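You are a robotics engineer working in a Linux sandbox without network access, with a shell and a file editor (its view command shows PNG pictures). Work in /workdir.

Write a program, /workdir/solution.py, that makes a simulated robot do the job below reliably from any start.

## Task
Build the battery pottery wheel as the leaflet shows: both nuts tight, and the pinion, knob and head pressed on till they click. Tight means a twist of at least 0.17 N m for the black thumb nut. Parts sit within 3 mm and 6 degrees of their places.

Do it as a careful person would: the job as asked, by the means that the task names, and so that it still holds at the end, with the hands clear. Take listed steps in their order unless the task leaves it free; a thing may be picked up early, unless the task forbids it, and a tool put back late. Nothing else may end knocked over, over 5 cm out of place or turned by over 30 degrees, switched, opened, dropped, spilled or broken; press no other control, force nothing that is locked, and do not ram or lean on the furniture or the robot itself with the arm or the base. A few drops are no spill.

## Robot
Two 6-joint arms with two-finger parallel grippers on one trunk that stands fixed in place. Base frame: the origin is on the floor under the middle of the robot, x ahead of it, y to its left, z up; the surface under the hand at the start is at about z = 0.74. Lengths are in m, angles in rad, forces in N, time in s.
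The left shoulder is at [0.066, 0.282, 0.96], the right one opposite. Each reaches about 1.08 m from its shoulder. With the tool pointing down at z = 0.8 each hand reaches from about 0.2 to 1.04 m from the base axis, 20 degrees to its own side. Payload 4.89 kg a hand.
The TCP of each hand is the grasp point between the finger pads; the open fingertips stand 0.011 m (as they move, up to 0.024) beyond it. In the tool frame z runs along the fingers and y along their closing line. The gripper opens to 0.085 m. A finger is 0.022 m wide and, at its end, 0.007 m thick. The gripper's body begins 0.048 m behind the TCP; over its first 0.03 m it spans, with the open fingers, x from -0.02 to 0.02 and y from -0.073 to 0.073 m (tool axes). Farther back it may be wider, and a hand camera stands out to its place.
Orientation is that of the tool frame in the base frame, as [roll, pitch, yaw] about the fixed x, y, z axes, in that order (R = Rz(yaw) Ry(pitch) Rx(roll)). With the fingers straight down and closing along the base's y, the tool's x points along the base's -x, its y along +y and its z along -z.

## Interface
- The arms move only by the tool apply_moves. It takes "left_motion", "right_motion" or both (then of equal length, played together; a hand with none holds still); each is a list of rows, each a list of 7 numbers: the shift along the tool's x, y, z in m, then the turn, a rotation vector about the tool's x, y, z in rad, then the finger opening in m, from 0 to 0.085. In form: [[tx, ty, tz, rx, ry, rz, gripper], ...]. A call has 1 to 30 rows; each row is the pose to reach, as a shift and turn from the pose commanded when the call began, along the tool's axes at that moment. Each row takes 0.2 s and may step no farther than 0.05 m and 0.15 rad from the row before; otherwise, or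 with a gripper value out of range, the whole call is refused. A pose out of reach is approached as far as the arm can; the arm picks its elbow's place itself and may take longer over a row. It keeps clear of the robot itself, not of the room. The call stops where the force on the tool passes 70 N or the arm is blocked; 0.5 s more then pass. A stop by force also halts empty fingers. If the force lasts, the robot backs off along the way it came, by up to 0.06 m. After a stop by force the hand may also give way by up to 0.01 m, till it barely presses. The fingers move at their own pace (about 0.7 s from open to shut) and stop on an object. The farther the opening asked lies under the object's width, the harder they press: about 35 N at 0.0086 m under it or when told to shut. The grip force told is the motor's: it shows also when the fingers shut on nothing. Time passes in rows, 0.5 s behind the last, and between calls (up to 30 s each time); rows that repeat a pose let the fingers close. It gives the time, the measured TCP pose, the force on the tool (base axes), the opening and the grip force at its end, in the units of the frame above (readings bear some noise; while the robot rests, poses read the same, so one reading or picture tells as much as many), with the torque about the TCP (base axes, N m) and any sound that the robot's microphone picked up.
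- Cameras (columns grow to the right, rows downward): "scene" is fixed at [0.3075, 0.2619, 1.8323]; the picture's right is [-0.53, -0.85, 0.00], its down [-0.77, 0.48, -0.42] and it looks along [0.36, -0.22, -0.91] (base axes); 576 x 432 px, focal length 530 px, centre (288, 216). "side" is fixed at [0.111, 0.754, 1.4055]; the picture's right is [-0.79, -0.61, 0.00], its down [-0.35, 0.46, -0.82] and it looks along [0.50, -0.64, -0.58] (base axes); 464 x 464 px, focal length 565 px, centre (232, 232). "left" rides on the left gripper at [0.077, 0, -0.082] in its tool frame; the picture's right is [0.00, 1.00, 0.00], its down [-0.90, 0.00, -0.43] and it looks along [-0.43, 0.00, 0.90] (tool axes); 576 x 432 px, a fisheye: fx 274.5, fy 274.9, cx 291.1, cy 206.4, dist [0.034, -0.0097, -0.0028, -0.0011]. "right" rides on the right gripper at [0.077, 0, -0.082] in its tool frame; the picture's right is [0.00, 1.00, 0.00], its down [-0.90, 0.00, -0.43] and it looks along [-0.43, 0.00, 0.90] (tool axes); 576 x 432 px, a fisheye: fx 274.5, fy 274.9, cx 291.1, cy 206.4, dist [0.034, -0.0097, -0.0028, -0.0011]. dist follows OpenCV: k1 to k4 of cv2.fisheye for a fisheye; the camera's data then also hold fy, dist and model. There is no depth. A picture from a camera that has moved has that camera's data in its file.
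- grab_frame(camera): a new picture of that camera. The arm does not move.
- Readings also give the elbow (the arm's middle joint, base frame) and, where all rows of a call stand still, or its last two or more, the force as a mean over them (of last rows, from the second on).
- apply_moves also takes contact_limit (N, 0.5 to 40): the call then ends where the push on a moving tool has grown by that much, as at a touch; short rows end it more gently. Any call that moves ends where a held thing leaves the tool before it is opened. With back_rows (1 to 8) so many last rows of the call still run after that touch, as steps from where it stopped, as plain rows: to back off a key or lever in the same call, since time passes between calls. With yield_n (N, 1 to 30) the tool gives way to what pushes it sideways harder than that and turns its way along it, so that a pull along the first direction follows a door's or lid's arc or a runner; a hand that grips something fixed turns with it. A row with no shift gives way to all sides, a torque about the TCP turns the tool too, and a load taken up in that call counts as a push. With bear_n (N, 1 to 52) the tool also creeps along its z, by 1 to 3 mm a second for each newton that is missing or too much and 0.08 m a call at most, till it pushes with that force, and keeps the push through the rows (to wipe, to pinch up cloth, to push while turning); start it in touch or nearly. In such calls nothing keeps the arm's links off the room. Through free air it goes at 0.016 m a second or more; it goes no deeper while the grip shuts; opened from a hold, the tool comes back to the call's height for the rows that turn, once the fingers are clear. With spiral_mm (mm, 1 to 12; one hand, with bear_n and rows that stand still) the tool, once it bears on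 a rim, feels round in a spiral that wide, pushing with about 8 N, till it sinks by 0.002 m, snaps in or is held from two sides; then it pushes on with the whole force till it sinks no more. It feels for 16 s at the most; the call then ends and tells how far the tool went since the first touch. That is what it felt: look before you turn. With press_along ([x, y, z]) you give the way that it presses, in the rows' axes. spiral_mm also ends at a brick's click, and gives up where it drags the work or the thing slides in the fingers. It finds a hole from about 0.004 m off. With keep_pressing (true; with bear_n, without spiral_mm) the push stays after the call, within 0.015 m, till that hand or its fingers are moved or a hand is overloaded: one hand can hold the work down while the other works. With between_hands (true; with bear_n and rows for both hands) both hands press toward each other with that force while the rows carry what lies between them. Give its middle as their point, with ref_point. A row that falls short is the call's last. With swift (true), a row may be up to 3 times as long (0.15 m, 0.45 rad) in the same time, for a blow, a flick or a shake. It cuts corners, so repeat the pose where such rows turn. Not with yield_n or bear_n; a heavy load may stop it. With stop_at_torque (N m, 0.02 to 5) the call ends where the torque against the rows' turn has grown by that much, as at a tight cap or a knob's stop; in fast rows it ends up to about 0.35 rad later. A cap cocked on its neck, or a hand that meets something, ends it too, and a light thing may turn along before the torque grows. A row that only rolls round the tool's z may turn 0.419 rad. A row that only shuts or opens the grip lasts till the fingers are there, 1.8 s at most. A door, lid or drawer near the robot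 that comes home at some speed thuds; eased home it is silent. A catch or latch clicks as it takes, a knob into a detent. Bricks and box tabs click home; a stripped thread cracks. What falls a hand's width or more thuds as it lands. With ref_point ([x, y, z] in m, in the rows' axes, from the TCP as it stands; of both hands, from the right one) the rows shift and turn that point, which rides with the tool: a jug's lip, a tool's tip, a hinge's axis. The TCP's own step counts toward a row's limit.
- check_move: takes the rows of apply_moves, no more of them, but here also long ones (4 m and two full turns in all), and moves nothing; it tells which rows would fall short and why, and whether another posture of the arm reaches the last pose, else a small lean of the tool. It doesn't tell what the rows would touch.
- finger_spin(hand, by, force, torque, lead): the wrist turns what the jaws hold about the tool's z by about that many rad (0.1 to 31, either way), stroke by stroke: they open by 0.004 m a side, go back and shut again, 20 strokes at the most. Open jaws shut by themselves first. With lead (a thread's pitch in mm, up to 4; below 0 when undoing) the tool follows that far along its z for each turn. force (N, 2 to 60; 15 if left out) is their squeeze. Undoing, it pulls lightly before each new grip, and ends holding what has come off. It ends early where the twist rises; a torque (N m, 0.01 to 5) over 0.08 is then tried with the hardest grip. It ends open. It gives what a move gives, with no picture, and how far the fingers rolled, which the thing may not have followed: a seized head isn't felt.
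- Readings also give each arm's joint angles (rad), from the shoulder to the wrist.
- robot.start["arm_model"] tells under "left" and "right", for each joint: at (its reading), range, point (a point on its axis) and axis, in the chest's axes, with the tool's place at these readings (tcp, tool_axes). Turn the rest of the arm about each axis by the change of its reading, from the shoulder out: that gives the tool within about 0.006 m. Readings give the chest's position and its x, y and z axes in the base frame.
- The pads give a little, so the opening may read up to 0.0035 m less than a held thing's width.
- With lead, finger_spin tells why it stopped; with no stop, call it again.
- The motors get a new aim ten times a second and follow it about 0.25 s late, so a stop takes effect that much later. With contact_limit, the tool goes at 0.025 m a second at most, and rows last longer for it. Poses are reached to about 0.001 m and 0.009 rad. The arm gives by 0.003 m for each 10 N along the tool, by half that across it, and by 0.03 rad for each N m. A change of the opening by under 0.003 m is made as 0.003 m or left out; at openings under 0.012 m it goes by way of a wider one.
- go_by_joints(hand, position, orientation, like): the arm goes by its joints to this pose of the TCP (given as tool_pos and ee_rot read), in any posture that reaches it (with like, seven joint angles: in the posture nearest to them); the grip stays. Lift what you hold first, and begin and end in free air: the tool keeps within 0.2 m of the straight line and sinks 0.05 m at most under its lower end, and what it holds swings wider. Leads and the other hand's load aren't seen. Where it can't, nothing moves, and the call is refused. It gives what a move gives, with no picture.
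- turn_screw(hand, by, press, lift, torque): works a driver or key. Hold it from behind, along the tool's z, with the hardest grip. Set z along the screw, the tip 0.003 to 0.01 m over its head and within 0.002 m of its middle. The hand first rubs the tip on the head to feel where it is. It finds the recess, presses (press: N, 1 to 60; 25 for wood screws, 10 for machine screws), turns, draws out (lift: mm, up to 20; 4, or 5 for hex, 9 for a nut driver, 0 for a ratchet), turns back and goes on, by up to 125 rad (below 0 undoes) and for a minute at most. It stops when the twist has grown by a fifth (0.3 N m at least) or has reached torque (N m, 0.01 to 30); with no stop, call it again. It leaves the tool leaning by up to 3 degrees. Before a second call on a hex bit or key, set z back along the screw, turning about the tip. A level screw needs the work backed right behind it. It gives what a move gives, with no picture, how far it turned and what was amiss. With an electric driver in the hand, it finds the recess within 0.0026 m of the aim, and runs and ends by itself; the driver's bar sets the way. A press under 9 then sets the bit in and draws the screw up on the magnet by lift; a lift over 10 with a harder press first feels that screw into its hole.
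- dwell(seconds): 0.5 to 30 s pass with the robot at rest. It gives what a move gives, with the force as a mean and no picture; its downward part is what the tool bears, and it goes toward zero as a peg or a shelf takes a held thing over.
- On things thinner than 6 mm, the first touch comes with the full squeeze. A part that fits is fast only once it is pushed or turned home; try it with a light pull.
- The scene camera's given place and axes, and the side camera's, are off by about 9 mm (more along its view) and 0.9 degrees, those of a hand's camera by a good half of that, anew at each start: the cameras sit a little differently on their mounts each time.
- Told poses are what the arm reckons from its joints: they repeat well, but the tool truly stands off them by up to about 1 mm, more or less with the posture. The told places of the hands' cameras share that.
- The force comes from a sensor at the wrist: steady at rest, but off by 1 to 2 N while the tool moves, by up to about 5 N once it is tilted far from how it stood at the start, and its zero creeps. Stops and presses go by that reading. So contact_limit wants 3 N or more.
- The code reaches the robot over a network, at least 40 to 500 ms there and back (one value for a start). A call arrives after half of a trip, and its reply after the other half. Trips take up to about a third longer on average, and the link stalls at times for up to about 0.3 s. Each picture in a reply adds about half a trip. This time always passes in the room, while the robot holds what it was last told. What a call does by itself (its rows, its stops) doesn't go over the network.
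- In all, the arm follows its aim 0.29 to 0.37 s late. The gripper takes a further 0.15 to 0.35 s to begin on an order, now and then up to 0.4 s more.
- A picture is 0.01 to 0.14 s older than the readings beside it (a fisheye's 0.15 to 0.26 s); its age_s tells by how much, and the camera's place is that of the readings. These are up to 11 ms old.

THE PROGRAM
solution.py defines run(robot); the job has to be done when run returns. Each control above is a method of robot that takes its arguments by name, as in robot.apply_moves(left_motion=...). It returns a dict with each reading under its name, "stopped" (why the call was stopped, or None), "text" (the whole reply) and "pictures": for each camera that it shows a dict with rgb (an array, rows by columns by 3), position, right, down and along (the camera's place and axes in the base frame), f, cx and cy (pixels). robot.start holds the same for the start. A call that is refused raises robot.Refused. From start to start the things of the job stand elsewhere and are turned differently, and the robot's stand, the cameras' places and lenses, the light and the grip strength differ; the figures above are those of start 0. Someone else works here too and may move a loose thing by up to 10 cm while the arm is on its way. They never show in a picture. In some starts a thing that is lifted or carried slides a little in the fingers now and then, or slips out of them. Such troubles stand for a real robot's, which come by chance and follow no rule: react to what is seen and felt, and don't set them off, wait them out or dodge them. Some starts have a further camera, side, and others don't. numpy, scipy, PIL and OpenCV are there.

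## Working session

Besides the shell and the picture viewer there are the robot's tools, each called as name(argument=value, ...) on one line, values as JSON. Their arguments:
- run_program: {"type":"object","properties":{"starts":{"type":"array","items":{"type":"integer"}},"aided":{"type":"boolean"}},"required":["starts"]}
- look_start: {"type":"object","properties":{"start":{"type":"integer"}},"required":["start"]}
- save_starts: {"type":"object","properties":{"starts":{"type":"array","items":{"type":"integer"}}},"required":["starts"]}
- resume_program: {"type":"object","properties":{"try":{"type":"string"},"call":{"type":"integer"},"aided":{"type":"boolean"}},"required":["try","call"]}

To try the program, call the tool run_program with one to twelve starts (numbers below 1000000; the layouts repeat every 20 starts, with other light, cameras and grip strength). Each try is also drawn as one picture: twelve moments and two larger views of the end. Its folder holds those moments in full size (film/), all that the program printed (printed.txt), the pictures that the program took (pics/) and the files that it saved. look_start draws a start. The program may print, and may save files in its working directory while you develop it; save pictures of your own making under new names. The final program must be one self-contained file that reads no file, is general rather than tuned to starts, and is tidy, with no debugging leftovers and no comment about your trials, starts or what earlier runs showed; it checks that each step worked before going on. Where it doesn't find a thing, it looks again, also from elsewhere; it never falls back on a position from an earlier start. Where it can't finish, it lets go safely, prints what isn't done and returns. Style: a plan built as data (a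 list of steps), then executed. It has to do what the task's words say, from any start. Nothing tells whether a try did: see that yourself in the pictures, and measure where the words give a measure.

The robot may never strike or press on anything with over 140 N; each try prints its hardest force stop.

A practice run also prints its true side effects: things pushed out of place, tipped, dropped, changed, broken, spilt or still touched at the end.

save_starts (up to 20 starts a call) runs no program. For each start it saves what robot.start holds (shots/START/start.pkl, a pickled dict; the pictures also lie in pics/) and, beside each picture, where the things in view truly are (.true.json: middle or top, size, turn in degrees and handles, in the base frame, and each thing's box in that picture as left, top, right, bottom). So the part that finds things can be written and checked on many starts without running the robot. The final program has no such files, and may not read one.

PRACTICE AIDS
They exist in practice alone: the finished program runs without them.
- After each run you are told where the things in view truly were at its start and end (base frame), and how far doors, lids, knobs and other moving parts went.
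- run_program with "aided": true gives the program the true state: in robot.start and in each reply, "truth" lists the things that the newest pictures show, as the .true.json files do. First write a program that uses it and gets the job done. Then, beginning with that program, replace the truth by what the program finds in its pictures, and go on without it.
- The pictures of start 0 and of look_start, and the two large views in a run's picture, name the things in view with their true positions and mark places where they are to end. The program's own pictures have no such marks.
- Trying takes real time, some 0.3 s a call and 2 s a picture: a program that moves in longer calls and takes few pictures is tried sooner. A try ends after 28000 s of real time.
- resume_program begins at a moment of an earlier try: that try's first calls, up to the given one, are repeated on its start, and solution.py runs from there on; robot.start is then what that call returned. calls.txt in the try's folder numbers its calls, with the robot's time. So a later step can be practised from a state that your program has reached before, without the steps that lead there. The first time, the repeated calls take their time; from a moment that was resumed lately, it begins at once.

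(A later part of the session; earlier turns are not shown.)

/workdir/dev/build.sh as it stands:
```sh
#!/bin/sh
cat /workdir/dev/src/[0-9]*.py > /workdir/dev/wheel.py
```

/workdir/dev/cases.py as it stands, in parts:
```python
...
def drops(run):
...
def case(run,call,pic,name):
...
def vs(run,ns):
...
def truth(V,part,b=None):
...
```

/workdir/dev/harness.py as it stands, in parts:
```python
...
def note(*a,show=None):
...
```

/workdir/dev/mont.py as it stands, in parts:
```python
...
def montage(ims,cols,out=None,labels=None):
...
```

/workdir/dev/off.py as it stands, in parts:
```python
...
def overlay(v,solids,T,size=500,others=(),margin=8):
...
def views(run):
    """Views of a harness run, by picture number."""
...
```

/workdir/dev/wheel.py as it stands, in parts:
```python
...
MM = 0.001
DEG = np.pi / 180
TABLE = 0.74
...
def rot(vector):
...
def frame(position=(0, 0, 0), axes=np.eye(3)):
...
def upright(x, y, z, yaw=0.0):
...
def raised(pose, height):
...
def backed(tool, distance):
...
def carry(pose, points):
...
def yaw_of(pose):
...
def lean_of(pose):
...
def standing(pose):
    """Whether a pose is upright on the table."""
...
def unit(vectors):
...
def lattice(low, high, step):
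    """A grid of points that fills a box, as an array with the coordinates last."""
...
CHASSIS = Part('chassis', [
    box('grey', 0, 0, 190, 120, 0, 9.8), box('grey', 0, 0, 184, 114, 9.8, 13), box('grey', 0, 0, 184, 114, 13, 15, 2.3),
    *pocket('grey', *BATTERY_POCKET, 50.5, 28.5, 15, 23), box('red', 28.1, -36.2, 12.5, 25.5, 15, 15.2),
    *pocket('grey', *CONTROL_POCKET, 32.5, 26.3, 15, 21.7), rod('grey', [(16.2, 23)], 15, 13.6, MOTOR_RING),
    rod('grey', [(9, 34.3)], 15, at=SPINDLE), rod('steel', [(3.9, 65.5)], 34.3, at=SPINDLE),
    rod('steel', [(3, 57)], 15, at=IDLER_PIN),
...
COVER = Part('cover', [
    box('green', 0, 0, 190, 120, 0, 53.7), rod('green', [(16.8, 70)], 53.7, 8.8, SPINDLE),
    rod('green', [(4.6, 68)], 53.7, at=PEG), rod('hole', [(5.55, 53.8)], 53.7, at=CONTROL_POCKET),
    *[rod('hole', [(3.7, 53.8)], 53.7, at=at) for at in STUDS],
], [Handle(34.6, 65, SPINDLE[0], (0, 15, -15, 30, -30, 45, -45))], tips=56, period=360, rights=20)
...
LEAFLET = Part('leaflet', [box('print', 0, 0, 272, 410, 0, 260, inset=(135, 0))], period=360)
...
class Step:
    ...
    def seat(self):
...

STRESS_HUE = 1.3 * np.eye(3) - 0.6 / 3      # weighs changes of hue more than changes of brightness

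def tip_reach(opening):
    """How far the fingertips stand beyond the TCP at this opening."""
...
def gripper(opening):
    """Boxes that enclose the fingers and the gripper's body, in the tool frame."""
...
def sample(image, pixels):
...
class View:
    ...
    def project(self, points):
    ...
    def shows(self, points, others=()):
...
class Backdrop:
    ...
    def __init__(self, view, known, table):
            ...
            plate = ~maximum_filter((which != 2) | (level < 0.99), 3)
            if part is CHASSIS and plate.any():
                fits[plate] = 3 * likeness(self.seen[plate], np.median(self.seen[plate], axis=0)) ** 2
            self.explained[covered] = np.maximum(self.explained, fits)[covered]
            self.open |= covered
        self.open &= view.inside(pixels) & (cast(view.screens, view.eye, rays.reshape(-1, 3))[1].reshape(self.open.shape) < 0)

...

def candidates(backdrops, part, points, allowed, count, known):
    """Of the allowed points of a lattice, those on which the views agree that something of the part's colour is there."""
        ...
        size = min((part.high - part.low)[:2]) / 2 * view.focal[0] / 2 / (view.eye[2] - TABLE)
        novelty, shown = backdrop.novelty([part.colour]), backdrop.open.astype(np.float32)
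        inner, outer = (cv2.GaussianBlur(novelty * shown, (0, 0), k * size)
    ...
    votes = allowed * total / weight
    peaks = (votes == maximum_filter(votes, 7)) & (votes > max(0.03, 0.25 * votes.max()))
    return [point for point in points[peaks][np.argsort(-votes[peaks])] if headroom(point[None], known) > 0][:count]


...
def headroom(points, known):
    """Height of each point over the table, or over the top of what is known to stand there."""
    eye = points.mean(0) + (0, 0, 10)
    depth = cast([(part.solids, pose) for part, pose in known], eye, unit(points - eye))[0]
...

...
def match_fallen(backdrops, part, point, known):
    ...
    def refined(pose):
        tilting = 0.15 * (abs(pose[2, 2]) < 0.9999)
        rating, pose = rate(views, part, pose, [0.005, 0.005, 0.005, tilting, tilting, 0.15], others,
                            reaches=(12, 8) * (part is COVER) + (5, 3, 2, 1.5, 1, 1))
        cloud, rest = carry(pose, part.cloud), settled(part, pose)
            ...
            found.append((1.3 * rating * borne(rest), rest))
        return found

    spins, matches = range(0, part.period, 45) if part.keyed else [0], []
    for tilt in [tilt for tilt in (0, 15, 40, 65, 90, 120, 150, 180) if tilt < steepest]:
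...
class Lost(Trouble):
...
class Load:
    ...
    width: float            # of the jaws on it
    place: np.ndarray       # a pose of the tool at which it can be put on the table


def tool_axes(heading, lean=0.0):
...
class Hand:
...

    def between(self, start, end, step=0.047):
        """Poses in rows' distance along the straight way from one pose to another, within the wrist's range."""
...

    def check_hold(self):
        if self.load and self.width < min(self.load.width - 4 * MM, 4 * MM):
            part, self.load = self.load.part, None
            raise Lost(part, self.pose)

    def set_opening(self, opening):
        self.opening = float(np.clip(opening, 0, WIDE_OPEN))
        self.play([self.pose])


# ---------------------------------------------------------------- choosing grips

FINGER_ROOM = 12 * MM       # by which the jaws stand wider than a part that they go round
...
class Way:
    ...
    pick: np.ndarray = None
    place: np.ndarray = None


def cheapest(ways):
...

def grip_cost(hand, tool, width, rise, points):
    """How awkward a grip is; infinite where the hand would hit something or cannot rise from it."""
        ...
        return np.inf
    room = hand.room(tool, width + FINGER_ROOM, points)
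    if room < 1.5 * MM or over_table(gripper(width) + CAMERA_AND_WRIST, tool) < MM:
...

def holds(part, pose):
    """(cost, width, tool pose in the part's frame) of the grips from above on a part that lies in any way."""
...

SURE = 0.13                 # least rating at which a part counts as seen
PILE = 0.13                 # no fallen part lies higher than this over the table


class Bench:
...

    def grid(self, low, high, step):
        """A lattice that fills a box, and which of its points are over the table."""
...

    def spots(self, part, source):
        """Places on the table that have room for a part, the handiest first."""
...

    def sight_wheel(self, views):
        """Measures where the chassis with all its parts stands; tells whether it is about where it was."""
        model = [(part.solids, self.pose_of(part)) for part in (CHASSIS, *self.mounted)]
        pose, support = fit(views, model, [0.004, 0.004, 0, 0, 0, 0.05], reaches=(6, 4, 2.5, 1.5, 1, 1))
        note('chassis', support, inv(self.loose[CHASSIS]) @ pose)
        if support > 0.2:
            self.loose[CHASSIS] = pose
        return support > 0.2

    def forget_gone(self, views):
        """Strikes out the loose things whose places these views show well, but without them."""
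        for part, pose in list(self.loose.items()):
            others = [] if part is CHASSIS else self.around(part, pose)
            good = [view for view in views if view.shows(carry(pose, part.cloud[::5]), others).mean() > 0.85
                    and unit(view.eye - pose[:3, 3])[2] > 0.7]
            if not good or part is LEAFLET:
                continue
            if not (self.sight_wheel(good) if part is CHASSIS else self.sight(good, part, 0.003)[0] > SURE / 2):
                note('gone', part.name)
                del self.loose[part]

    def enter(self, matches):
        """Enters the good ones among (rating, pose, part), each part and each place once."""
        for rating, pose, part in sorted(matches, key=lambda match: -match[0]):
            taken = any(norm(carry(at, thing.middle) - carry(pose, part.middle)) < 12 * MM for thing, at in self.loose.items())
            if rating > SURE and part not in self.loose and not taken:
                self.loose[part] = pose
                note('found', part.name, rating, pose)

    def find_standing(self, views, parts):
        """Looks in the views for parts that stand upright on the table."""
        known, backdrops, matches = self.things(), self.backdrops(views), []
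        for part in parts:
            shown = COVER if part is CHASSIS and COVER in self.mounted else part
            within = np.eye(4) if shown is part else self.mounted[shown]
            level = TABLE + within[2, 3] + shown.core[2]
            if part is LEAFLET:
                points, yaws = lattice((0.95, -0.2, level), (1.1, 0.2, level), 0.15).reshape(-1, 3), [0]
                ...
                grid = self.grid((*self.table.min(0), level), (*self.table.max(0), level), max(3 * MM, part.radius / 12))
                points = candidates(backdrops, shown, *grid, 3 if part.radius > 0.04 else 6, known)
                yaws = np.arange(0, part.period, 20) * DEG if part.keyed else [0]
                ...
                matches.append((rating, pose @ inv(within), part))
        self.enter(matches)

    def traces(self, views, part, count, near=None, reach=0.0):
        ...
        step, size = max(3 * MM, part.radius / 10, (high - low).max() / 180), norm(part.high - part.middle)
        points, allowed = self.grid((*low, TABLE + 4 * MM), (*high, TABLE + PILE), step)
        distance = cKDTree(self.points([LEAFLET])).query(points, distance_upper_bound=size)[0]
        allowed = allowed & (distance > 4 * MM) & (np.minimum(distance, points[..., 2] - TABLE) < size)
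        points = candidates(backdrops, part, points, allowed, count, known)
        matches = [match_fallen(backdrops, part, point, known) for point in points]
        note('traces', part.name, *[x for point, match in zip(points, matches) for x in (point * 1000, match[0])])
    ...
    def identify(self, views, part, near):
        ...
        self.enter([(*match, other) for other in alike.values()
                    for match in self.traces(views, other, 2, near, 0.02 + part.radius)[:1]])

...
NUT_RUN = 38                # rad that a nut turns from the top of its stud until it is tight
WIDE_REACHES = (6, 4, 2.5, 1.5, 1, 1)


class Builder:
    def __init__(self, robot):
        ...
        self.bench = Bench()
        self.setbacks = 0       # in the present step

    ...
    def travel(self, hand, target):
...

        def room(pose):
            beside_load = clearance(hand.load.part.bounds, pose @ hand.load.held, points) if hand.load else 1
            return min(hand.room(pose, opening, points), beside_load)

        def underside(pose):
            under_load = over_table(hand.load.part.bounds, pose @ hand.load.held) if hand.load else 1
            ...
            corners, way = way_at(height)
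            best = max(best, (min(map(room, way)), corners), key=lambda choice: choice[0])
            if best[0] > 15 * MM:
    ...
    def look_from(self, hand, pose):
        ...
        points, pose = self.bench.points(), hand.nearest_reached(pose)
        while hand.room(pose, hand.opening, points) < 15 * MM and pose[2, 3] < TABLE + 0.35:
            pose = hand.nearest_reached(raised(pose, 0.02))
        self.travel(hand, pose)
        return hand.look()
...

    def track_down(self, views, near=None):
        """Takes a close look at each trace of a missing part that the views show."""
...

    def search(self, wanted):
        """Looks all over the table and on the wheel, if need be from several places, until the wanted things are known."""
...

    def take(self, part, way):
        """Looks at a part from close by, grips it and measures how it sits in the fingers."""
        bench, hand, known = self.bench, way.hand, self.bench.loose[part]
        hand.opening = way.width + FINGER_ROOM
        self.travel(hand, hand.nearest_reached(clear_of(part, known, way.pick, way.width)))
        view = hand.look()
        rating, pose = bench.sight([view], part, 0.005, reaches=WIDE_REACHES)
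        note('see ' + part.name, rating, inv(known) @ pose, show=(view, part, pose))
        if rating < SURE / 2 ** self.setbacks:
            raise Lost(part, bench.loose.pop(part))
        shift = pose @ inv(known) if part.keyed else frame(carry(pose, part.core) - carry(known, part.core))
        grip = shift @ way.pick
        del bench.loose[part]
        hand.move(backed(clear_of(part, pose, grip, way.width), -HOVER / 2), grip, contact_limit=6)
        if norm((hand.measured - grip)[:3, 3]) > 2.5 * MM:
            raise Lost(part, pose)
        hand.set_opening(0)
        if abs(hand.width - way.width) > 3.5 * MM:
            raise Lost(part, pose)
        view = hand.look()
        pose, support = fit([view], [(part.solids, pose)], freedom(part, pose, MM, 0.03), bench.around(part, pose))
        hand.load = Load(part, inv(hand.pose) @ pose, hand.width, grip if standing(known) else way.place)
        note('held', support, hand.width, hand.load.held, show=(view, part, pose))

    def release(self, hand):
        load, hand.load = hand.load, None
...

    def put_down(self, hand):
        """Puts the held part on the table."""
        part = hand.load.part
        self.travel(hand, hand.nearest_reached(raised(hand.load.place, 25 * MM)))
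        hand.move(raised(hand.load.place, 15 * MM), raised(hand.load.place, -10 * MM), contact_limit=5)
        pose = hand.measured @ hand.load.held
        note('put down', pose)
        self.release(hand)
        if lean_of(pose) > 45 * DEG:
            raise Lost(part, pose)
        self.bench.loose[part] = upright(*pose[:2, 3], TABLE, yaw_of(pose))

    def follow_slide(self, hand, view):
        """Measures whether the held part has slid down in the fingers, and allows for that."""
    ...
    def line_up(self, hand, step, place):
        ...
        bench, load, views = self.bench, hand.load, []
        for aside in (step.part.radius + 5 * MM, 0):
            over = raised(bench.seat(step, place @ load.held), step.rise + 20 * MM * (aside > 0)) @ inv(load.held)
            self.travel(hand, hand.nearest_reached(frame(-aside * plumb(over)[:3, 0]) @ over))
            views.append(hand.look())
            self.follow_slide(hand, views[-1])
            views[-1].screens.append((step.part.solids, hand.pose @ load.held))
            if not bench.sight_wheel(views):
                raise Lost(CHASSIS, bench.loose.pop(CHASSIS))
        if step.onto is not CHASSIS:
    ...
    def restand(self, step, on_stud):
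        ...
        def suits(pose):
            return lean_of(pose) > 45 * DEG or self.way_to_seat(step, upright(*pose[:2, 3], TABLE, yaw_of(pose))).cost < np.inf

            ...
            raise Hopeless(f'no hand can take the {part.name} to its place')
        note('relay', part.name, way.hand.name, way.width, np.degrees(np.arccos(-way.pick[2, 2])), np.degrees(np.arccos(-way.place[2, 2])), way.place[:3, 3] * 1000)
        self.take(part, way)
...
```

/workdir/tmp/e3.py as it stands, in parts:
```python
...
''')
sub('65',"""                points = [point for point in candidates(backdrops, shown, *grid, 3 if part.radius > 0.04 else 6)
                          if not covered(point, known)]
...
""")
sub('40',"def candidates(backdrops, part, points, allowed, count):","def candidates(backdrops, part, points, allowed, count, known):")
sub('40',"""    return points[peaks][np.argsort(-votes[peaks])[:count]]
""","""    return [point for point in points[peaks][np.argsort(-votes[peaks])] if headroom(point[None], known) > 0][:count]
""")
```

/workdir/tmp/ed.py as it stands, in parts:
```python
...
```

View /workdir/tmp/a.png

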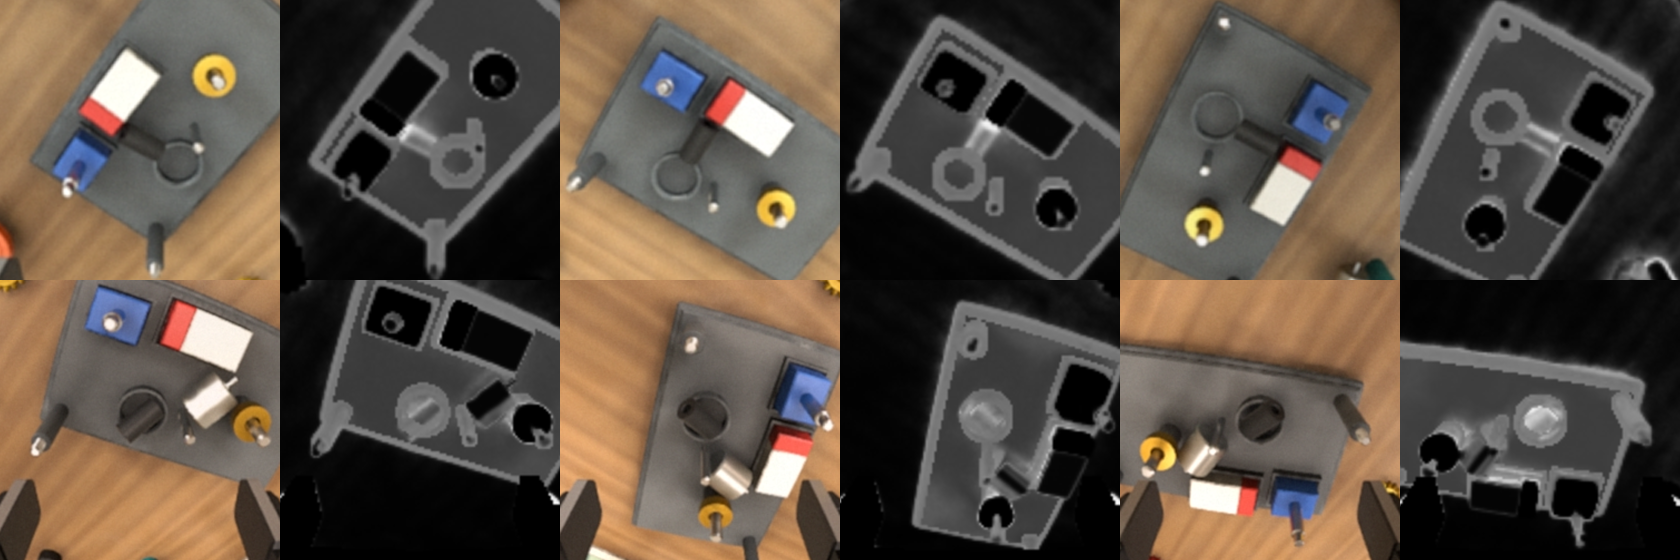

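```bash
cd /workdir; cat > tmp/e4.py <<'EOF'
from ed import *
sub('40',"""            if part is CHASSIS and plate.any():
                fits[plate] = 3 * likeness(self.seen[plate], np.median(self.seen[plate], axis=0)) ** 2
""","""            if part is CHASSIS and plate.any():
                fits[plate] = likeness(self.seen[plate], np.median(self.seen[plate], axis=0)) ** 2
                fits *= 3
""")
sub('40',"novelty, shown = backdrop.novelty([part.colour]), backdrop.open.astype(np.float32)","novelty, shown = np.maximum(backdrop.novelty([part.colour]), 0.2) - 0.2, backdrop.open.astype(np.float32)")
sub('40',"votes > max(0.03, 0.25 * votes.max())","votes > max(0.02, 0.2 * votes.max())")
EOF
cd tmp && python e4.py && cd .. && sh dev/build.sh && python tmp/c2.py '012*'
```

```text
12.0 p16  control true t0 z46: far 0.38 t0 e1 y-0 | 0.37 t0 e1 y-0  near 0.36 t1 e1 y0 17s
12.0 p31 ery pack true t26 z29: far 0.62 t23 e1 y-1 | 0.02 t0 e8 y-10  near 0.53 t24 e1 y-0 22s
12.0 p46 motor true t91 z13: far 0.43 t90 e1 | 0.00 t0 e116  near 0.33 t90 e1 22s
12.0 p66 pinion true t115 z26: far 0.28 t121 e1  near 0.24 t122 e1 29s
12.0 p154  bearing true t90 z12: far 0.30 t90 e1 | 0.00 t29 e115  near 0.39 t90 e1 13s
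12.0 p176 r sleeve true t90 z-732: far 0.00 t9 e845 | 0.00 t4 e845 12s
12.0 p211 cover true t4 z58: far 0.68 t176 e17 | 0.29 t0 e1 y-1 20s
12.13 p16  control true t90 z28: far 0.43 t91 e1  near 0.43 t90 e1 15s
12.13 p31 ery pack true t0 z9: far 0.63 t0 e0 y1 | 0.00 t0 e197 y-98  near 0.71 t0 e0 y1 16s
12.13 p47 motor true t90 z13: far 0.28 t90 e1 | 0.00 t75 e103  near 0.30 t90 e1 21s
12.13 p66  bearing true t180 z20: far 0.60 t3 e2 | 0.00 t67 e130  near 0.62 t2 e2 16s
12.13 p81 r sleeve true t75 z27: far 0.00 t83 e182 | 0.00 t67 e140 9s
12.13 p128 cover true t0 z35: far 0.89 t0 e1 y0  near 0.88 t0 e1 y0 30s
12.13 p141 eed knob true t0 z73: far 0.52 t0 e2 | 0.00 t140 e152  near 0.50 t1 e2 31s
12.13 p157 humb nut true t0 z28: far 0.56 t2 e2  near 0.61 t0 e2 4s
12.13 p219 humb nut true t0 z28: far 0.72 t0 e266 | 0.00 t47 e208 7s
12.13 p238 slip pan true t3 z93: far 0.53 t3 e0 9s
12.13 p262 ide post true t0 z96: far 0.34 t1 e2 | 0.34 t1 e2 15s
12.13 p283 uide arm true t177 z6: far 0.87 t177 e1 | 0.87 t177 e1  near 0.77 t177 e1 44s
12.17 p16  control true t88 z29: far 0.49 t87 e1 | 0.07 t36 e22 y5  near 0.50 t88 e1 18s
12.17 p31 ery pack true t0 z9: far 0.67 t0 e0 y1 | 0.00 t0 e120 y-96  near 0.70 t0 e0 y1 15s
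12.17 p44 motor true t90 z29: far 0.18 t91 e1 | 0.00 t0 e37  near 0.14 t93 e1 21s
12.17 p59  bearing true t0 z20: far 0.62 t5 e0 | 0.00 t70 e60  near 0.60 t2 e1 16s
12.17 p93 r sleeve true t67 z28: far 0.00 t61 e200 | 0.00 t53 e188  near 0.01 t48 e35 14s
12.17 p137 cover true t9 z59: far 0.62 t9 e1 y-0 10s
12.3 p16  control true t90 z12: far 0.67 t90 e1  near 0.64 t90 e1 11s
12.3 p34 ery pack true t180 z9: far 0.70 t0 e1 y1 | 0.00 t0 e248 y-134  near 0.57 t0 e1 y1 16s
12.3 p54 motor true t90 z29: far 0.14 t89 e4 | 0.01 t68 e254  near 0.09 t89 e3 19s
12.3 p107  bearing true t0 z4: far 0.65 t0 e1 | 0.00 t60 e161 10s
12.3 p142 r sleeve true t90 z8: far 0.75 t90 e1 | 0.75 t90 e1 14s
12.3 p171 cover true t29 z60: far 0.65 t30 e1 y0 | 0.65 t30 e1 y0 20s
```

```bash
cd /workdir; cat > tmp/e5.py <<'EOF'
from ed import *
sub('40',"""        tilting = 0.15 * (abs(pose[2, 2]) < 0.9999)
        rating, pose = rate(views, part, pose, [0.005, 0.005, 0.005, tilting, tilting, 0.15], others,
""","""        rating, pose = rate(views, part, pose, np.repeat([0.005, 0.15], 3), others,
""")
sub('40',"""        return found

    spins""","""        return found if lean_of(pose) < steepest * DEG else [(0, rest)]

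    spins""")
EOF
cd tmp && python e5.py && cd .. && sh dev/build.sh; cat > tmp/c3.py <<'EOF'
import sys; sys.path.insert(0,'/workdir/dev')
from cases import *
wheel.note=lambda *a,**k:print(*map(harness.fmt,a))
ims=[]
for run,pic,rng in (('012_start13',81,(1,4)),('012_start13',81,(12,15)),('012_start17',93,(1,4)),('012_start17',93,(4,7))):
    c=next(c for c in drops(run) if c[2]==pic); b,part=case(*c); V=vs(run,range(pic+rng[0],pic+rng[1])); t=truth(V,part,b)
    near=np.mean([v.tool[:2,3] for v in V],0)
    M=b.traces(V,part,5,near,0.2 if rng[0]==1 else 0.02+part.radius)
    r,T=match_fallen(b.backdrops(V),part,np.array(t['centre']),b.things()); O=b.around(part,T); h=headroom(carry(T,part.cloud),b.things())
    print(part.name,r,np.array([colour_match(v,part,T,O) for v in V]),fit(V,[(part.solids,T)],freedom(part,T,1e-4),O,reaches=(1,))[1],carry(T,part.middle)*1000,t['centre'],lean_of(T)/DEG,h.min(),(h<-0.002).mean())
    ims+=[overlay(v,part.solids,T,200,O,margin=25) for v in V]
montage(ims,6,'tmp/a.png')
EOF
python tmp/c3.py
```

```text
traces spacer sleeve [609.9 38.8 747. ] 0.006203 [678.9 152.8 762. ] 0.004912 [669.9 164.8 744. ] 8.71e-07 [ 855.9 -186.2 753. ] 0 [ 855.9 -180.2 768. ] 0
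spacer sleeve 0.11808352505946992 [0.53 0.51 0.5 ] 0.4621585071876986 [738.03  -9.58 766.1 ] [0.737, -0.009, 0.767] 73.74550711051087 -0.00396985339002498 0.0223463687150838
traces spacer sleeve [728.7 -10.3 759. ] 0.09177 [710.7 -25.3 822. ] 9.355e-07 [713.7 -22.3 810. ] 0.005383
spacer sleeve 0.09312396650784242 [0.47 0.48 0.5 ] 0.40709022604322165 [738.06  -9.58 766.63] [0.737, -0.009, 0.767] 78.41479873062772 -0.0042843894740745014 0.0223463687150838
traces spacer sleeve [ 698. -160. 750.] 0.001012 [ 701. -175. 747.] 0.0001193 [ 689. -127. 756.] 0.0003812 [ 785. -151. 759.] 0 [869. -88. 780.] 2.077e-06
spacer sleeve 0.12312815156304434 [0.49 0.65 0.59] 0.36201368226381075 [762.6   31.81 765.39] [0.763, 0.032, 0.768] 69.85552567537218 -0.0012732516615265865 0.0
traces spacer sleeve [777. 58.3 810. ] 0 [774. 52.3 780. ] 0.008432
spacer sleeve 0.02280834460763745 [0.29 0.53 0.41] 0.23708846226397207 [760.04  30.32 760.89] [0.763, 0.032, 0.768] 71.41125586423773 -0.011145363670745922 0.16201117318435754
```

```bash
cd /workdir; cat > tmp/e6.py <<'EOF'
from ed import *
# ---- bench
sub('65',"""SURE = 0.13                 # least rating at which a part counts as seen
""","""SURE = 0.13                 # least rating at which a part counts as seen
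LIKELY = 0.045              # the same for one that is known to have gone astray
""")
between('65',"    def sight_wheel","    def find_standing",'''    def sight_wheel(self, views):
        """Measures where the chassis with all its parts stands; tells whether it is about where it was."""
        model = [(part.solids, self.pose_of(part)) for part in (CHASSIS, *self.mounted)]
        others = neighbours(self.loose.items(), CHASSIS, self.loose[CHASSIS])
        pose, support = fit(views, model, [0.004, 0.004, 0, 0, 0, 0.05], others, reaches=WIDE_REACHES)
        note('chassis', support, inv(self.loose[CHASSIS]) @ pose)
        if support > 0.2:
            self.loose[CHASSIS] = pose
        return support > 0.2

    def forget_gone(self, views):
        """Strikes out the loose things whose places these views show well, but without them; tells whether there were any."""
        gone = []
        for part, pose in self.loose.items():
            others = neighbours(self.loose.items(), part, pose) if part is CHASSIS else self.around(part, pose)
            good = [view for view in views if view.shows(carry(pose, part.cloud[::5]), others).mean() > 0.85
                    and unit(view.eye - pose[:3, 3])[2] > 0.7]
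            if not good or part is LEAFLET or part is CHASSIS and COVER in self.missing():
                continue
            least = SURE / 2 if standing(pose) else LIKELY / 4
            if not (self.sight_wheel(good) if part is CHASSIS else self.sight(good, part, 0.003)[0] > least):
                note('gone', part.name)
                gone.append(part)
        for part in gone:
            del self.loose[part]
        return bool(gone)

    def enter(self, matches, least):
        """Enters the good ones among (rating, pose, part), each part and each place once."""
        for rating, pose, part in sorted(matches, key=lambda match: -match[0]):
            taken = any(norm(carry(at, thing.middle) - carry(pose, part.middle)) < 9 * MM
                        for thing, at in self.loose.items() if thing.colour == part.colour)
            if rating > least and part not in self.loose and not taken:
                self.loose[part] = pose
                note('found', part.name, rating, pose)

''')
sub('65',"        self.enter(matches)\n","        self.enter(matches, SURE)\n")
sub('65',"""        points = candidates(backdrops, part, points, allowed, count, known)
""","""        on_wheel = (abs(carry(inv(self.loose[CHASSIS]), points)) < CHASSIS.high + (0, 0, 1)).all(-1)
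        points = [point for region in (on_wheel, ~on_wheel)
                  for point in candidates(backdrops, part, points, allowed & region, count, known)]
""")
sub('65',"""self.traces(views, other, 2, near, 0.02 + part.radius)[:1]])""","""self.traces(views, other, 2, near, 0.02 + part.radius)[:1]], LIKELY)""")
sub('70',"WIDE_REACHES = (6, 4, 2.5, 1.5, 1, 1)\n","")
sub('30',"STRESS_HUE = ","WIDE_REACHES = (6, 4, 2.5, 1.5, 1, 1)       # pixels within which a fit looks for edges, round by round\nSTRESS_HUE = ")
# ---- builder
between('70',"    def track_down","    def search",'''    def hunt(self, views, near):
        """Takes a close look at each trace of a missing part that the views show."""
        bench = self.bench
        if CHASSIS not in bench.loose:
            bench.find_standing(views, [CHASSIS])
        for part in bench.missing() if CHASSIS in bench.loose else ():
            for rating, pose in bench.traces(views, part, 3, near, 0.2)[:2] if part not in bench.loose else ():
                if rating > LIKELY / 3 and part not in bench.loose:
                    point = carry(pose, part.core)
                    bench.identify(self.inspect(point, 0.085 + part.radius), part, point[:2])
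                    bench.enter([(rating, pose, part)], 2 * LIKELY)

    def track_down(self, views, near=None):
        """Looks for what is missing, and for what the views show to have left its place."""
        self.hunt(views, near)
        if self.bench.forget_gone(views):
            self.hunt(views, near)

''')
between('70',"        def room(pose):\n            beside_load","        def underside","")
sub('70',"best = max(best, (min(map(room, way)), corners), key=lambda choice: choice[0])","best = max(best, (min(hand.free_room(pose, points) for pose in way), corners), key=lambda choice: choice[0])")
sub('70',"""        while hand.room(pose, hand.opening, points) < 15 * MM and pose[2, 3] < TABLE + 0.35:
            pose = hand.nearest_reached(raised(pose, 0.02))
""","""        while hand.free_room(pose, points) < (8 if hand.load else 15) * MM and pose[2, 3] < TABLE + 0.35:
            pose = hand.nearest_reached(raised(pose, 0.01))
""")
sub('50',"""    def between(self""",'''    def free_room(self, pose, points):
        """The same for the hand as it is now, and for what it holds."""
        beside_load = clearance(self.load.part.bounds, pose @ self.load.held, points) if self.load else 1
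        return min(self.room(pose, max(self.opening, self.width), points), beside_load)

    def between(self''')
between('50',"    def check_hold","    def set_opening",'''    def check_hold(self):
        if not self.load:
            return
        part, change = self.load.part, abs(self.width - self.load.width)
        if self.width < min(self.load.width - 3 * MM, 3 * MM):
            self.load = None
            raise Lost(part, self.pose)
        if change > 2.5 * MM:
            self.load.width, self.load.skewed = self.width, True
            raise Trouble(f'the {part.name} has turned in the fingers')

''')
sub('50',"""can be put on the table
""","""can be put on the table
    skewed: bool = False
""")
between('70',"    def take(","    def release",'''    def take(self, part, way):
        """Looks at a part from close by, grips it and measures how it sits in the fingers."""
        bench, hand, known = self.bench, way.hand, self.bench.loose[part]
        hand.opening = way.width + way.play
        self.travel(hand, hand.nearest_reached(clear_of(part, known, way.pick, way.width)))
        view = hand.look()
        rating, pose = bench.sight([view], part, 0.005, reaches=WIDE_REACHES) if standing(known) else bench.sight([view], part, MM)
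        note('see ' + part.name, rating, inv(known) @ pose, show=(view, part, pose))
        if rating < (SURE if standing(known) else LIKELY) / 2 ** self.setbacks:
            raise Lost(part, bench.loose.pop(part))
        turns = part.keyed or not standing(known)
        grip = (pose @ inv(known) if turns else frame((pose - known)[:3, 3])) @ way.pick
        del bench.loose[part]
        hand.move(backed(clear_of(part, pose, grip, way.width), -HOVER / 2), grip, contact_limit=6)
        if norm((hand.measured - grip)[:3, 3]) > 2.5 * MM:
            raise Lost(part, pose)
        hand.set_opening(0)
        if abs(hand.width - way.width) > 3.5 * MM:
            raise Lost(part, pose)
        view = hand.look()
        pose, support = fit([view], [(part.solids, pose)], freedom(part, pose, MM, 0.03), bench.around(part, pose))
        hand.load = Load(part, inv(hand.pose) @ pose, hand.width, grip if standing(known) else way.place)
        note('held', support, hand.width, hand.load.held, show=(view, part, pose))

''')
between('70',"    def put_down","    def follow_slide",'''    def put_down(self, hand):
        """Puts the held part on the table."""
        load = hand.load
        self.travel(hand, hand.nearest_reached(raised(load.place, 25 * MM)))
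        hand.move(raised(load.place, 15 * MM), raised(load.place, -10 * MM), contact_limit=5)
        pose = hand.measured @ load.held
        note('put down', pose[:3, 3] * 1000, float(lean_of(pose) / DEG))
        self.release(hand)
        if lean_of(pose) > 12 * DEG or load.skewed:
            raise Lost(load.part, pose)
        self.bench.loose[load.part] = upright(*pose[:2, 3], TABLE, yaw_of(pose))

''')
between('70',"        for aside in (step.part.radius","            self.follow_slide",'''        for aside in (step.part.radius + 5 * MM, 0):
            over = raised(bench.seat(step, place @ load.held), step.rise) @ inv(load.held)
            if aside:
                views.append(self.look_from(hand, frame(-aside * plumb(over)[:3, 0]) @ raised(over, 15 * MM)))
            else:
                self.travel(hand, hand.nearest_reached(over))
                views.append(hand.look())
''')
sub('70',"            return lean_of(pose) > 45 * DEG or self.way","            return lean_of(pose) > part.rights * DEG + 0.01 or self.way")
sub('70',"way.hand.name, way.width, np","way.hand.name, way.width, way.play, np")
sub('70',"self.setbacks = 0       # in the present step","self.setbacks = 0       # in the present step")
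# ---- planning
sub('60',"""    place: np.ndarray = None
""","""    place: np.ndarray = None
    play: float = FINGER_ROOM       # of the jaws round the part as it is picked
""")
sub('60',"def grip_cost(hand, tool, width, rise, points):","def grip_cost(hand, tool, width, rise, points, play=FINGER_ROOM):")
sub('60',"room = hand.room(tool, width + FINGER_ROOM, points)","room = hand.room(tool, width + play, points)")
between('60',"def holds(",None,'''def approaches(part, up):
    """(rank, width, point, tool axes) in the part's frame: across each handle and, last, from end to end."""
    for rank, handle in enumerate(part.handles):
        turns = (np.arctan2(up[1], up[0]) / DEG + np.arange(0, 360, 30) if handle.jaws is None
                 else np.add.outer(handle.jaws, (-90, 90)).ravel())
        for turn, lean in product(turns, range(-180, 180, 10)):
            axes = tool_axes(turn * DEG, lean * DEG)
            along = axes[:, 1] if handle.jaws is None else np.array([1, 0, 0])
            for x in {handle.x, -handle.x if handle.jaws is None else handle.x}:
                yield rank, handle.width * MM, (x * along + (0, 0, handle.height)) * MM, axes
    for turn, lean in product((0, np.pi), range(-180, 180, 15)):
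        yield 3, part.height, part.middle, rot([np.pi / 2, 0, 0]) @ tool_axes(turn, lean * DEG)


def holds(part, pose):
    """(cost, width, tool pose in the part's frame) of the grips from above on a part that lies in any way."""
    up = pose[2, :3]
    for rank, width, point, axes in approaches(part, up):
        askew, steepness = abs(up @ axes[:, 1]), -up @ axes[:, 2]
        if askew > 0.6 or steepness < STEEP:
            continue
        for depth, offset in product((10, 6, 3, 1), (0, 4, -4, 8, -8)):
            hold = backed(frame(point + axes @ (offset, 0, depth) * MM, axes), tip_reach(width))
            if (over_table(gripper(width) + CAMERA_AND_WRIST, pose @ hold) > MM
                    and clearance(gripper(width + 3 * MM), hold, part.cloud) > MM
                    and clearance(gripper(width + FINGER_ROOM), hold, part.cloud) > 1.5 * MM):
                yield 2 * rank + 6 / depth + abs(offset) / 4 + 8 * askew + 4 * (1 - steepness), width, hold


def stance(part, hold, width):
    """(cost, pose at the origin of the table) in which a held part is put down as nearly upright as the hold allows.

    What cannot be stood up in one go is laid down so that it stays.
    """
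    tilts = [(4 * tilt / part.rights, tilt) for tilt in np.linspace(0, part.rights, 5)]
    tilts += [(20 + rest / 6, rest) for rest in part.rests]
    options = [(cost, frame(axes=rot(hold[:3, 1] * sign * tilt * DEG))) for cost, tilt in tilts for sign in (1, -1)]
    if abs(hold[2, 1]) > 0.5:
        options = [(40, frame(axes=tool_axes(0) @ hold[:3, :3].T))]
    for cost, pose in options:
        steepness = -pose[2, :3] @ hold[:3, 2]
        if steepness > STEEP:
            pose[2, 3] = TABLE - carry(pose, part.cloud)[:, 2].min()
            if over_table(gripper(width) + CAMERA_AND_WRIST, pose @ hold) > 1.5 * MM:
                return cost + 4 * (1 - steepness), pose
    return np.inf, None


def way_to_table(hands, part, source, usable, spots, points, suits):
    """A way to put a part, by one of the usable holds, on the first spot that has room and at which its pose `suits`."""
    near, choices, failed = points[norm(points - source[:3, 3], axis=1) < 0.45], [], set()
    for cost, width, hold in usable:
        extra, stand = stance(part, hold, width)
        for hand in hands if stand is not None else ():
            for play in (FINGER_ROOM, FINGER_ROOM / 2):
                total = cost + extra + 0.04 / play + grip_cost(hand, source @ hold, width, 0.04, near, play)
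                if total < np.inf:
                    choices.append((total, Way(0, hand, width, source @ hold, play=play), hold, stand))
                    break
    for _, way, hold, stand in sorted(choices, key=lambda choice: choice[0]):
        kind = way.hand, *(stand @ hold)[2, :3].round(1)
        for x, y in spots if kind not in failed else ():
            targets = [upright(x, y, 0, yaw * DEG) @ stand for yaw in range(0, 360, 20)]
            places = [(grip_cost(way.hand, target @ hold, way.width, 0.04, points), target) for target in targets
                      if way.hand.reaches(target @ hold) and clearance(part.bounds, target, points) > 10 * MM]
            for way.cost, target in sorted(places, key=lambda place: place[0])[:3]:
                if way.cost < np.inf and suits(target):
                    way.place = target @ hold
                    return way
        failed.add(kind)
    return Way()


''')
EOF
cd tmp && python e6.py && cd .. && sh dev/build.sh; cat tmp/r4.py | head -40; python tmp/c2.py '012*' sleeve cover
```

```text
import sys; sys.path.insert(0,'/workdir/tmp')
from r3 import *
rng=np.random.default_rng(int(sys.argv[1]))
T={CONTROL:[(90,0),(90,90)],BATTERY:[(90,0),(90,90)],MOTOR:[(90,0)],PINION:[(118,0),(180,0)],BEARING:[(90,0)],SLEEVE:[(90,0)],IDLER:[(140,0),(180,0)],SPINDLE_GEAR:[(118,0)],COVER:[(90,90)],KNOB:[(90,0),(180,0)],NUTS[0]:[(90,0)],PAN:[(180,0)],HEAD:[(33,0),(180,0)],POST:[(90,0)],GUIDE_ARM:[(90,90),(180,0)]}
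B=builder(int(sys.argv[1])); b=B.bench
for s in PLAN:
    p=s.part; out=[]
    for tilt,spin in T.get(p,[]):
        b.loose.pop(p,None); pts=b.points()
        while True:
            P=upright(*(b.loose[CHASSIS][:2,3]+rng.uniform(-0.2,0.2,2)*(0.5,1)),0,rng.uniform(0,6.3))@frame(axes=rot([0,tilt*DEG,0]))@upright(0,0,0,spin*DEG)
            P[2,3]=TABLE-carry(P,p.cloud)[:,2].min()
            if cKDTree(pts[:,:2]).query(carry(P,p.cloud)[:,:2])[0].min()>0.012: break
        b.loose[p]=P; t0=time.time(); w=restand(B,s)
        out.append(f'{tilt}/{spin}: '+(f'w{w.width*1000:.0f} pick {np.degrees(np.arccos(-w.pick[2,2])):.0f} place {np.degrees(np.arccos(-w.place[2,2])):.0f} -> {np.degrees(lean_of(w.place@inv(w.pick)@P)):.0f}' if w.hand else 'FAIL')+f' {time.time()-t0:.0f}s')
    b.loose.pop(p,None); b.mounted[p]=s.seat
    print(p.name,out,flush=True)
12.0 p176 r sleeve true t90 z-732: far 0.00 t90 e818 | 0.00 t75 e829 26s
12.0 p211 cover true t4 z58: far 0.64 t4 e1 y-1 | 0.64 t4 e1 y-1 29s
12.13 p81 r sleeve true t75 z27: far 0.01 t15 e134 | 0.00 t83 e182 10s
12.13 p128 cover true t0 z35: far 0.89 t0 e1 y0  near 0.88 t0 e1 y0 29s
12.17 p93 r sleeve true t67 z28: far 0.00 t70 e201 | 0.00 t90 e194  near 0.01 t48 e35 26s
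12.17 p137 cover true t9 z59: far 0.62 t9 e1 y-0 | 0.61 t9 e1 y-0 29s
12.3 p142 r sleeve true t90 z8: far 0.75 t90 e1 | 0.75 t90 e1 26s
12.3 p171 cover true t29 z60: far 0.65 t30 e1 y0 | 0.65 t30 e1 y0 30s
```

```bash
cd /workdir; cat > tmp/c5.py <<'EOF'
import sys; sys.path.insert(0,'/workdir/dev')
from cases import *
wheel.note=lambda *a,**k:print(*map(harness.fmt,a))
for run,pic,rng in (('012_start13',81,(1,4)),('012_start17',93,(1,4))):
    c=next(c for c in drops(run) if c[2]==pic); b,part=case(*c); V=vs(run,range(pic+rng[0],pic+rng[1])); t=truth(V,part,b)
    pts=np.array(t['centre'])+np.array([[0,0,z] for z in (-0.012,-0.008,-0.004,0,0.004,0.008)])
    for B in b.backdrops(V):
        v=B.view; size=7.3e-3*v.focal[0]/2/(v.eye[2]-TABLE); nov=np.maximum(B.novelty(['black']),0.2)-0.2; sh=B.open.astype(np.float32)
        i,o=(cv2.GaussianBlur(nov*sh,(0,0),k*size)/(cv2.GaussianBlur(sh,(0,0),k*size)+0.01) for k in (0.5,1.5))
        print(size,sample(i,v.project(pts)/2),sample(o,v.project(pts)/2))
    print(cKDTree(b.points([LEAFLET])).query(pts)[0]*1000,headroom(pts,b.things())*1000)
    P=lattice(np.array(t['centre'])-0.03,np.array(t['centre'])+0.03,0.003)
    print(candidates(b.backdrops(V),part,P,P[...,2]>0.759,5,[]))
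EOF
python tmp/c5.py
```

```text
3.569523771021373 [0.37 0.35 0.34 0.31 0.29 0.27] [0.18 0.18 0.18 0.18 0.17 0.16]
3.5622295285431202 [0.35 0.34 0.33 0.33 0.32 0.31] [0.2  0.2  0.19 0.19 0.18 0.18]
3.567425712212505 [0.32 0.31 0.3  0.3  0.29 0.28] [0.17 0.17 0.17 0.17 0.17 0.17]
[ 3.83  5.54  8.87 12.6  15.9  17.96] [ 0.  4.  8. 12. 16. 20.]
[array([ 0.73, -0.01,  0.76])]
3.4699608630281285 [0.23 0.23 0.22 0.21 0.2  0.19] [0.12 0.12 0.12 0.12 0.11 0.11]
3.4835485887787576 [0.35 0.36 0.36 0.37 0.36 0.36] [0.15 0.15 0.15 0.15 0.15 0.15]
3.4763367942877386 [0.45 0.46 0.45 0.43 0.39 0.35] [0.18 0.18 0.18 0.18 0.17 0.16]
[ 4.67  6.77  9.51 10.7  13.06 16.08] [ 1.  5.  9. 13. 17. 21.]
[array([0.77, 0.04, 0.76]), array([0.77, 0.02, 0.8 ]), array([0.79, 0.06, 0.77]), array([0.79, 0.06, 0.79])]
```

```bash
cd /workdir; cat > tmp/e7.py <<'EOF'
from ed import *
sub('40',"def candidates(backdrops, part, points, allowed, count, known):","def candidates(backdrops, part, points, allowed, count):")
sub('40',"""    return [point for point in points[peaks][np.argsort(-votes[peaks])] if headroom(point[None], known) > 0][:count]
""","""    return points[peaks][np.argsort(-votes[peaks])[:count]]
""")
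sub('40',"eye = points.mean(0) + (0, 0, 10)","eye = points.mean(0) + (0, 0, 100)")
between('65',"    def grid(","    def spots",'''    def grid(self, low, high, step, headway=0.0):
        """A lattice that fills a box, and which of its points are over the table and over what stands on it."""
        points = lattice(low, high, step)
        lowest = points[:, :, :1]
        heights = headroom(lowest.reshape(-1, 3), self.things()).reshape(lowest.shape[:3]) + points[..., 2] - low[2]
        return points, (inland(self.table, lowest) > 0) & (heights > headway)

''')
sub('65',"3 if part.radius > 0.04 else 6, known)","3 if part.radius > 0.04 else 6)")
sub('65',"allowed & region, count, known)","allowed & region, count)")
sub('65',"(*high, TABLE + PILE), step)","(*high, TABLE + PILE), step, 3 * MM)")
sub('65',"allowed = allowed & (distance > 4 * MM) & (np.minimum","allowed &= (distance > 3 * MM) & (np.minimum")
EOF
cd tmp && python e7.py && cd .. && sh dev/build.sh; python tmp/c2.py '012*' sleeve cover motor; cat tmp/r3.py | head -40
```

```text
12.0 p46 motor true t91 z13: far 0.43 t90 e1 | 0.00 t102 e270  near 0.33 t90 e1 34s
12.0 p176 r sleeve true t90 z-732: far 0.00 t90 e818 | 0.00 t75 e829 25s
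12.0 p211 cover true t4 z58: far 0.64 t4 e1 y-1 | 0.64 t4 e1 y-1 28s
12.13 p47 motor true t90 z13: far 0.28 t90 e1 | 0.00 t75 e103  near 0.30 t90 e1 29s
12.13 p81 r sleeve true t75 z27: far 0.12 t76 e2 | 0.01 t15 e134 15s
12.13 p128 cover true t0 z35: far 0.89 t0 e1 y0  near 0.88 t0 e1 y0 30s
12.17 p44 motor true t90 z29: far 0.18 t91 e1 | 0.00 t96 e222  near 0.14 t93 e1 25s
12.17 p93 r sleeve true t67 z28: far 0.07 t54 e2 | 0.00 t90 e194  near 0.00 t70 e13 27s
12.17 p137 cover true t9 z59: far 0.62 t9 e1 y-0 | 0.61 t9 e1 y-0 41s
12.3 p54 motor true t90 z29: far 0.14 t89 e4 | 0.01 t68 e254  near 0.09 t89 e3 40s
12.3 p142 r sleeve true t90 z8: far 0.75 t90 e1 | 0.75 t90 e1 26s
12.3 p171 cover true t29 z60: far 0.65 t30 e1 y0 | 0.65 t30 e1 y0 31s
import sys; sys.path.insert(0,'/workdir/tmp')
from r2 import *
wheel.note=lambda *a,**k:None
def builder(k):
    r=R(); r.start=pickle.load(open('/workdir/shots/0/start.pkl','rb')); B=Builder(r); T=layout(k)
    things=[t for f in glob.glob(f'/workdir/shots/{k}/pics/*.true.json') for t in json.load(open(f))['things']]
    B.bench.loose={p:upright(*q[:2,3],TABLE,yaw_of(q)) for p,q in T.items()}
    x=max(carry(q,p.cloud)[:,0].max() for p,q in T.items()); x0=min(q[0,3] for q in T.values())-0.04
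    B.bench.loose[LEAFLET]=upright(x0+0.58,T[CHASSIS][1,3],TABLE)
    B.bench.table=np.array([(x0,-0.6),(x0+0.7,-0.6),(x0+0.7,0.6),(x0,0.6)])
    return B
def restand(B,step):
    part=step.part; source=B.bench.loose[part]
    return way_to_table(B.hands,part,source,holds(part,source),B.bench.spots(part,source),B.bench.points([part]),lambda pose: lean_of(pose)>45*DEG or B.way_to_seat(step,upright(*pose[:2,3],TABLE,yaw_of(pose))).cost<np.inf)
if __name__=='__main__':
  for k in map(int,sys.argv[1:]):
    B=builder(k); b=B.bench; out=[]
    for s in PLAN:
        if s.part in b.loose:
            t0=time.time()
            if B.way_to_seat(s,b.seat(s)).cost==np.inf: out.append(f'PULL {s.part.name}')
            elif B.way_to_seat(s,b.loose[s.part]).cost==np.inf:
                w=restand(B,s); out.append(f'relay {s.part.name[-6:]} '+(f'{w.width*1000:.0f} {np.degrees(np.arccos(-w.pick[2,2])):.0f} {w.place[:2,3]}' if w.hand else 'FAIL')+f' {time.time()-t0:.0f}s')
            del b.loose[s.part]
        b.mounted[s.part]=s.seat
    print(k,out,flush=True)
```

```bash
cd /workdir
cat > tmp/mc.py <<'EOF'
import sys; sys.path.insert(0,'/workdir/tmp')
from r3 import *
import multiprocessing as mp
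def sample_pose(b,p,tilt,where,rng):
    ch=b.loose[CHASSIS]; known=b.things(); pts=b.points()
    z=TABLE if where=='table' else TABLE+(0.0645 if COVER in b.mounted else 0.015)
    obst=cKDTree(pts[pts[:,2]>z+0.0015])
    def ok(P):
        c=carry(P,p.cloud); core=carry(inv(ch),carry(P,p.core))
        return obst.query(c)[0].min()>0.002 and headroom(c,known).min()>-0.001 and (where=='table' or (abs(core[:2])<(0.08,0.048)).all())
    for _ in range(300):
        spin=rng.choice([0,90,180,270]) if p.keyed and tilt==90 else 0
        if p is GUIDE_ARM and tilt: spin=90
        xy=ch[:2,3]+rng.uniform(-0.17,0.17,2) if where=='table' else carry(ch,(*rng.uniform(-1,1,2)*(0.09,0.06),0))[:2]
        P=upright(*xy,0,rng.uniform(0,6.3))@frame(axes=rot([0,tilt*DEG,0]))@upright(0,0,0,spin*DEG)
        P[2,3]=z-carry(P,p.cloud)[:,2].min()
        if ok(P):
            d=frame((*unit(rng.normal(size=2))*0.001,0))
            for _ in range(rng.integers(0,40)):
                if not ok(d@P): break
                P=d@P
            return P
def job(a):
    k,i,tilt,where,seed=a; rng=np.random.default_rng(seed); B=builder(k); b=B.bench; s=PLAN[i]; p=s.part
    for e in PLAN[:i]: b.loose.pop(e.part,None); b.mounted[e.part]=e.seat
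    b.loose.pop(p,None); P=sample_pose(b,p,tilt,where,rng)
    if P is None: return '-',0
    b.loose[p]=P; t0=time.process_time()
    w=way_to_table(B.hands,p,P,holds(p,P),b.spots(p,P),b.points([p]),lambda pose: lean_of(pose)>p.rights*DEG+0.01 or B.way_to_seat(s,upright(*pose[:2,3],TABLE,yaw_of(pose))).cost<np.inf)
    if not w.hand: return 'X',time.process_time()-t0
    e=np.degrees(lean_of(w.place@inv(w.pick)@P))
    return (f'{e:.0f}' if e<=p.rights+0.5 else f'[{e:.0f}]')+("'" if w.play<0.01 else ''),time.process_time()-t0
if __name__=='__main__':
  n=int(sys.argv[1])
  with mp.Pool(2) as Pl:
    for i,s in enumerate(PLAN):
        p=s.part
        if p in (COVER,NUTS[0]) or len(sys.argv)>2 and not any(k in p.name for k in sys.argv[2:]): continue
        for tilt in (0,*p.rests):
            out=[];T=0
            for where in ('table','wheel')[tilt==0:]:
                R=Pl.map(job,[((3*j+i)%20,i,tilt,where,j+100*i) for j in range(n)]); out.append(where+' '+' '.join(r[0] for r in R)); T=max(T,*[r[1] for r in R])
            print(p.name[-8:],tilt,' | '.join(out),f'{T:.0f}s',flush=True)
EOF
timeout 560 python tmp/mc.py 6
```

```text
 control 0 wheel 0 0 0 0 0 0 12s
 control 90 table 8 8 0 0 23 0 | wheel 0 30 23 0 15 0 5s
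ery pack 0 wheel 0 0 0 0 0 0 4s
ery pack 90 table 35 35 9 35 18 [90] | wheel 17 9 9 [90] 18 9 4s
motor 0 wheel 0 0 0 0 0 0 13s
motor 90 table 0 23 8 8 30 [90] | wheel 15 8 15' [90] 30 15' 7s
pinion 0 wheel 0 0' 0 0 0 0 12s
pinion 115 table [115] [115] [115] [115] 40' 40 | wheel [115] 40' [115]' 40 40 [115] 6s
pinion 180 table [115] [115] [115] [115] [115] [115] | wheel [115] X [115] [115] [115] [115] 10s
 bearing 0 wheel 0 0 0 0 0' 0 11s
 bearing 90 table 50 50 38 38 38 50 | wheel 25 [90]' 50 [90] X 38 7s
r sleeve 0 wheel 0 0 0 0 0 0 14s
r sleeve 90 table 8 [90] 15 0 7 8 | wheel 0 11 X X 0' X 4s
ler gear 0 wheel 0 0 0 0 0 0 12s
ler gear 90 table 28 28 41 28 41 28 | wheel 28 [90] X 14 28 55 8s
ler gear 180 table [90] [90] [90] [90] [90] [90] | wheel [90] [90] [90] [180] [90] [90] 9s
dle gear 0 wheel 0 0 0 0 0 0 22s
```

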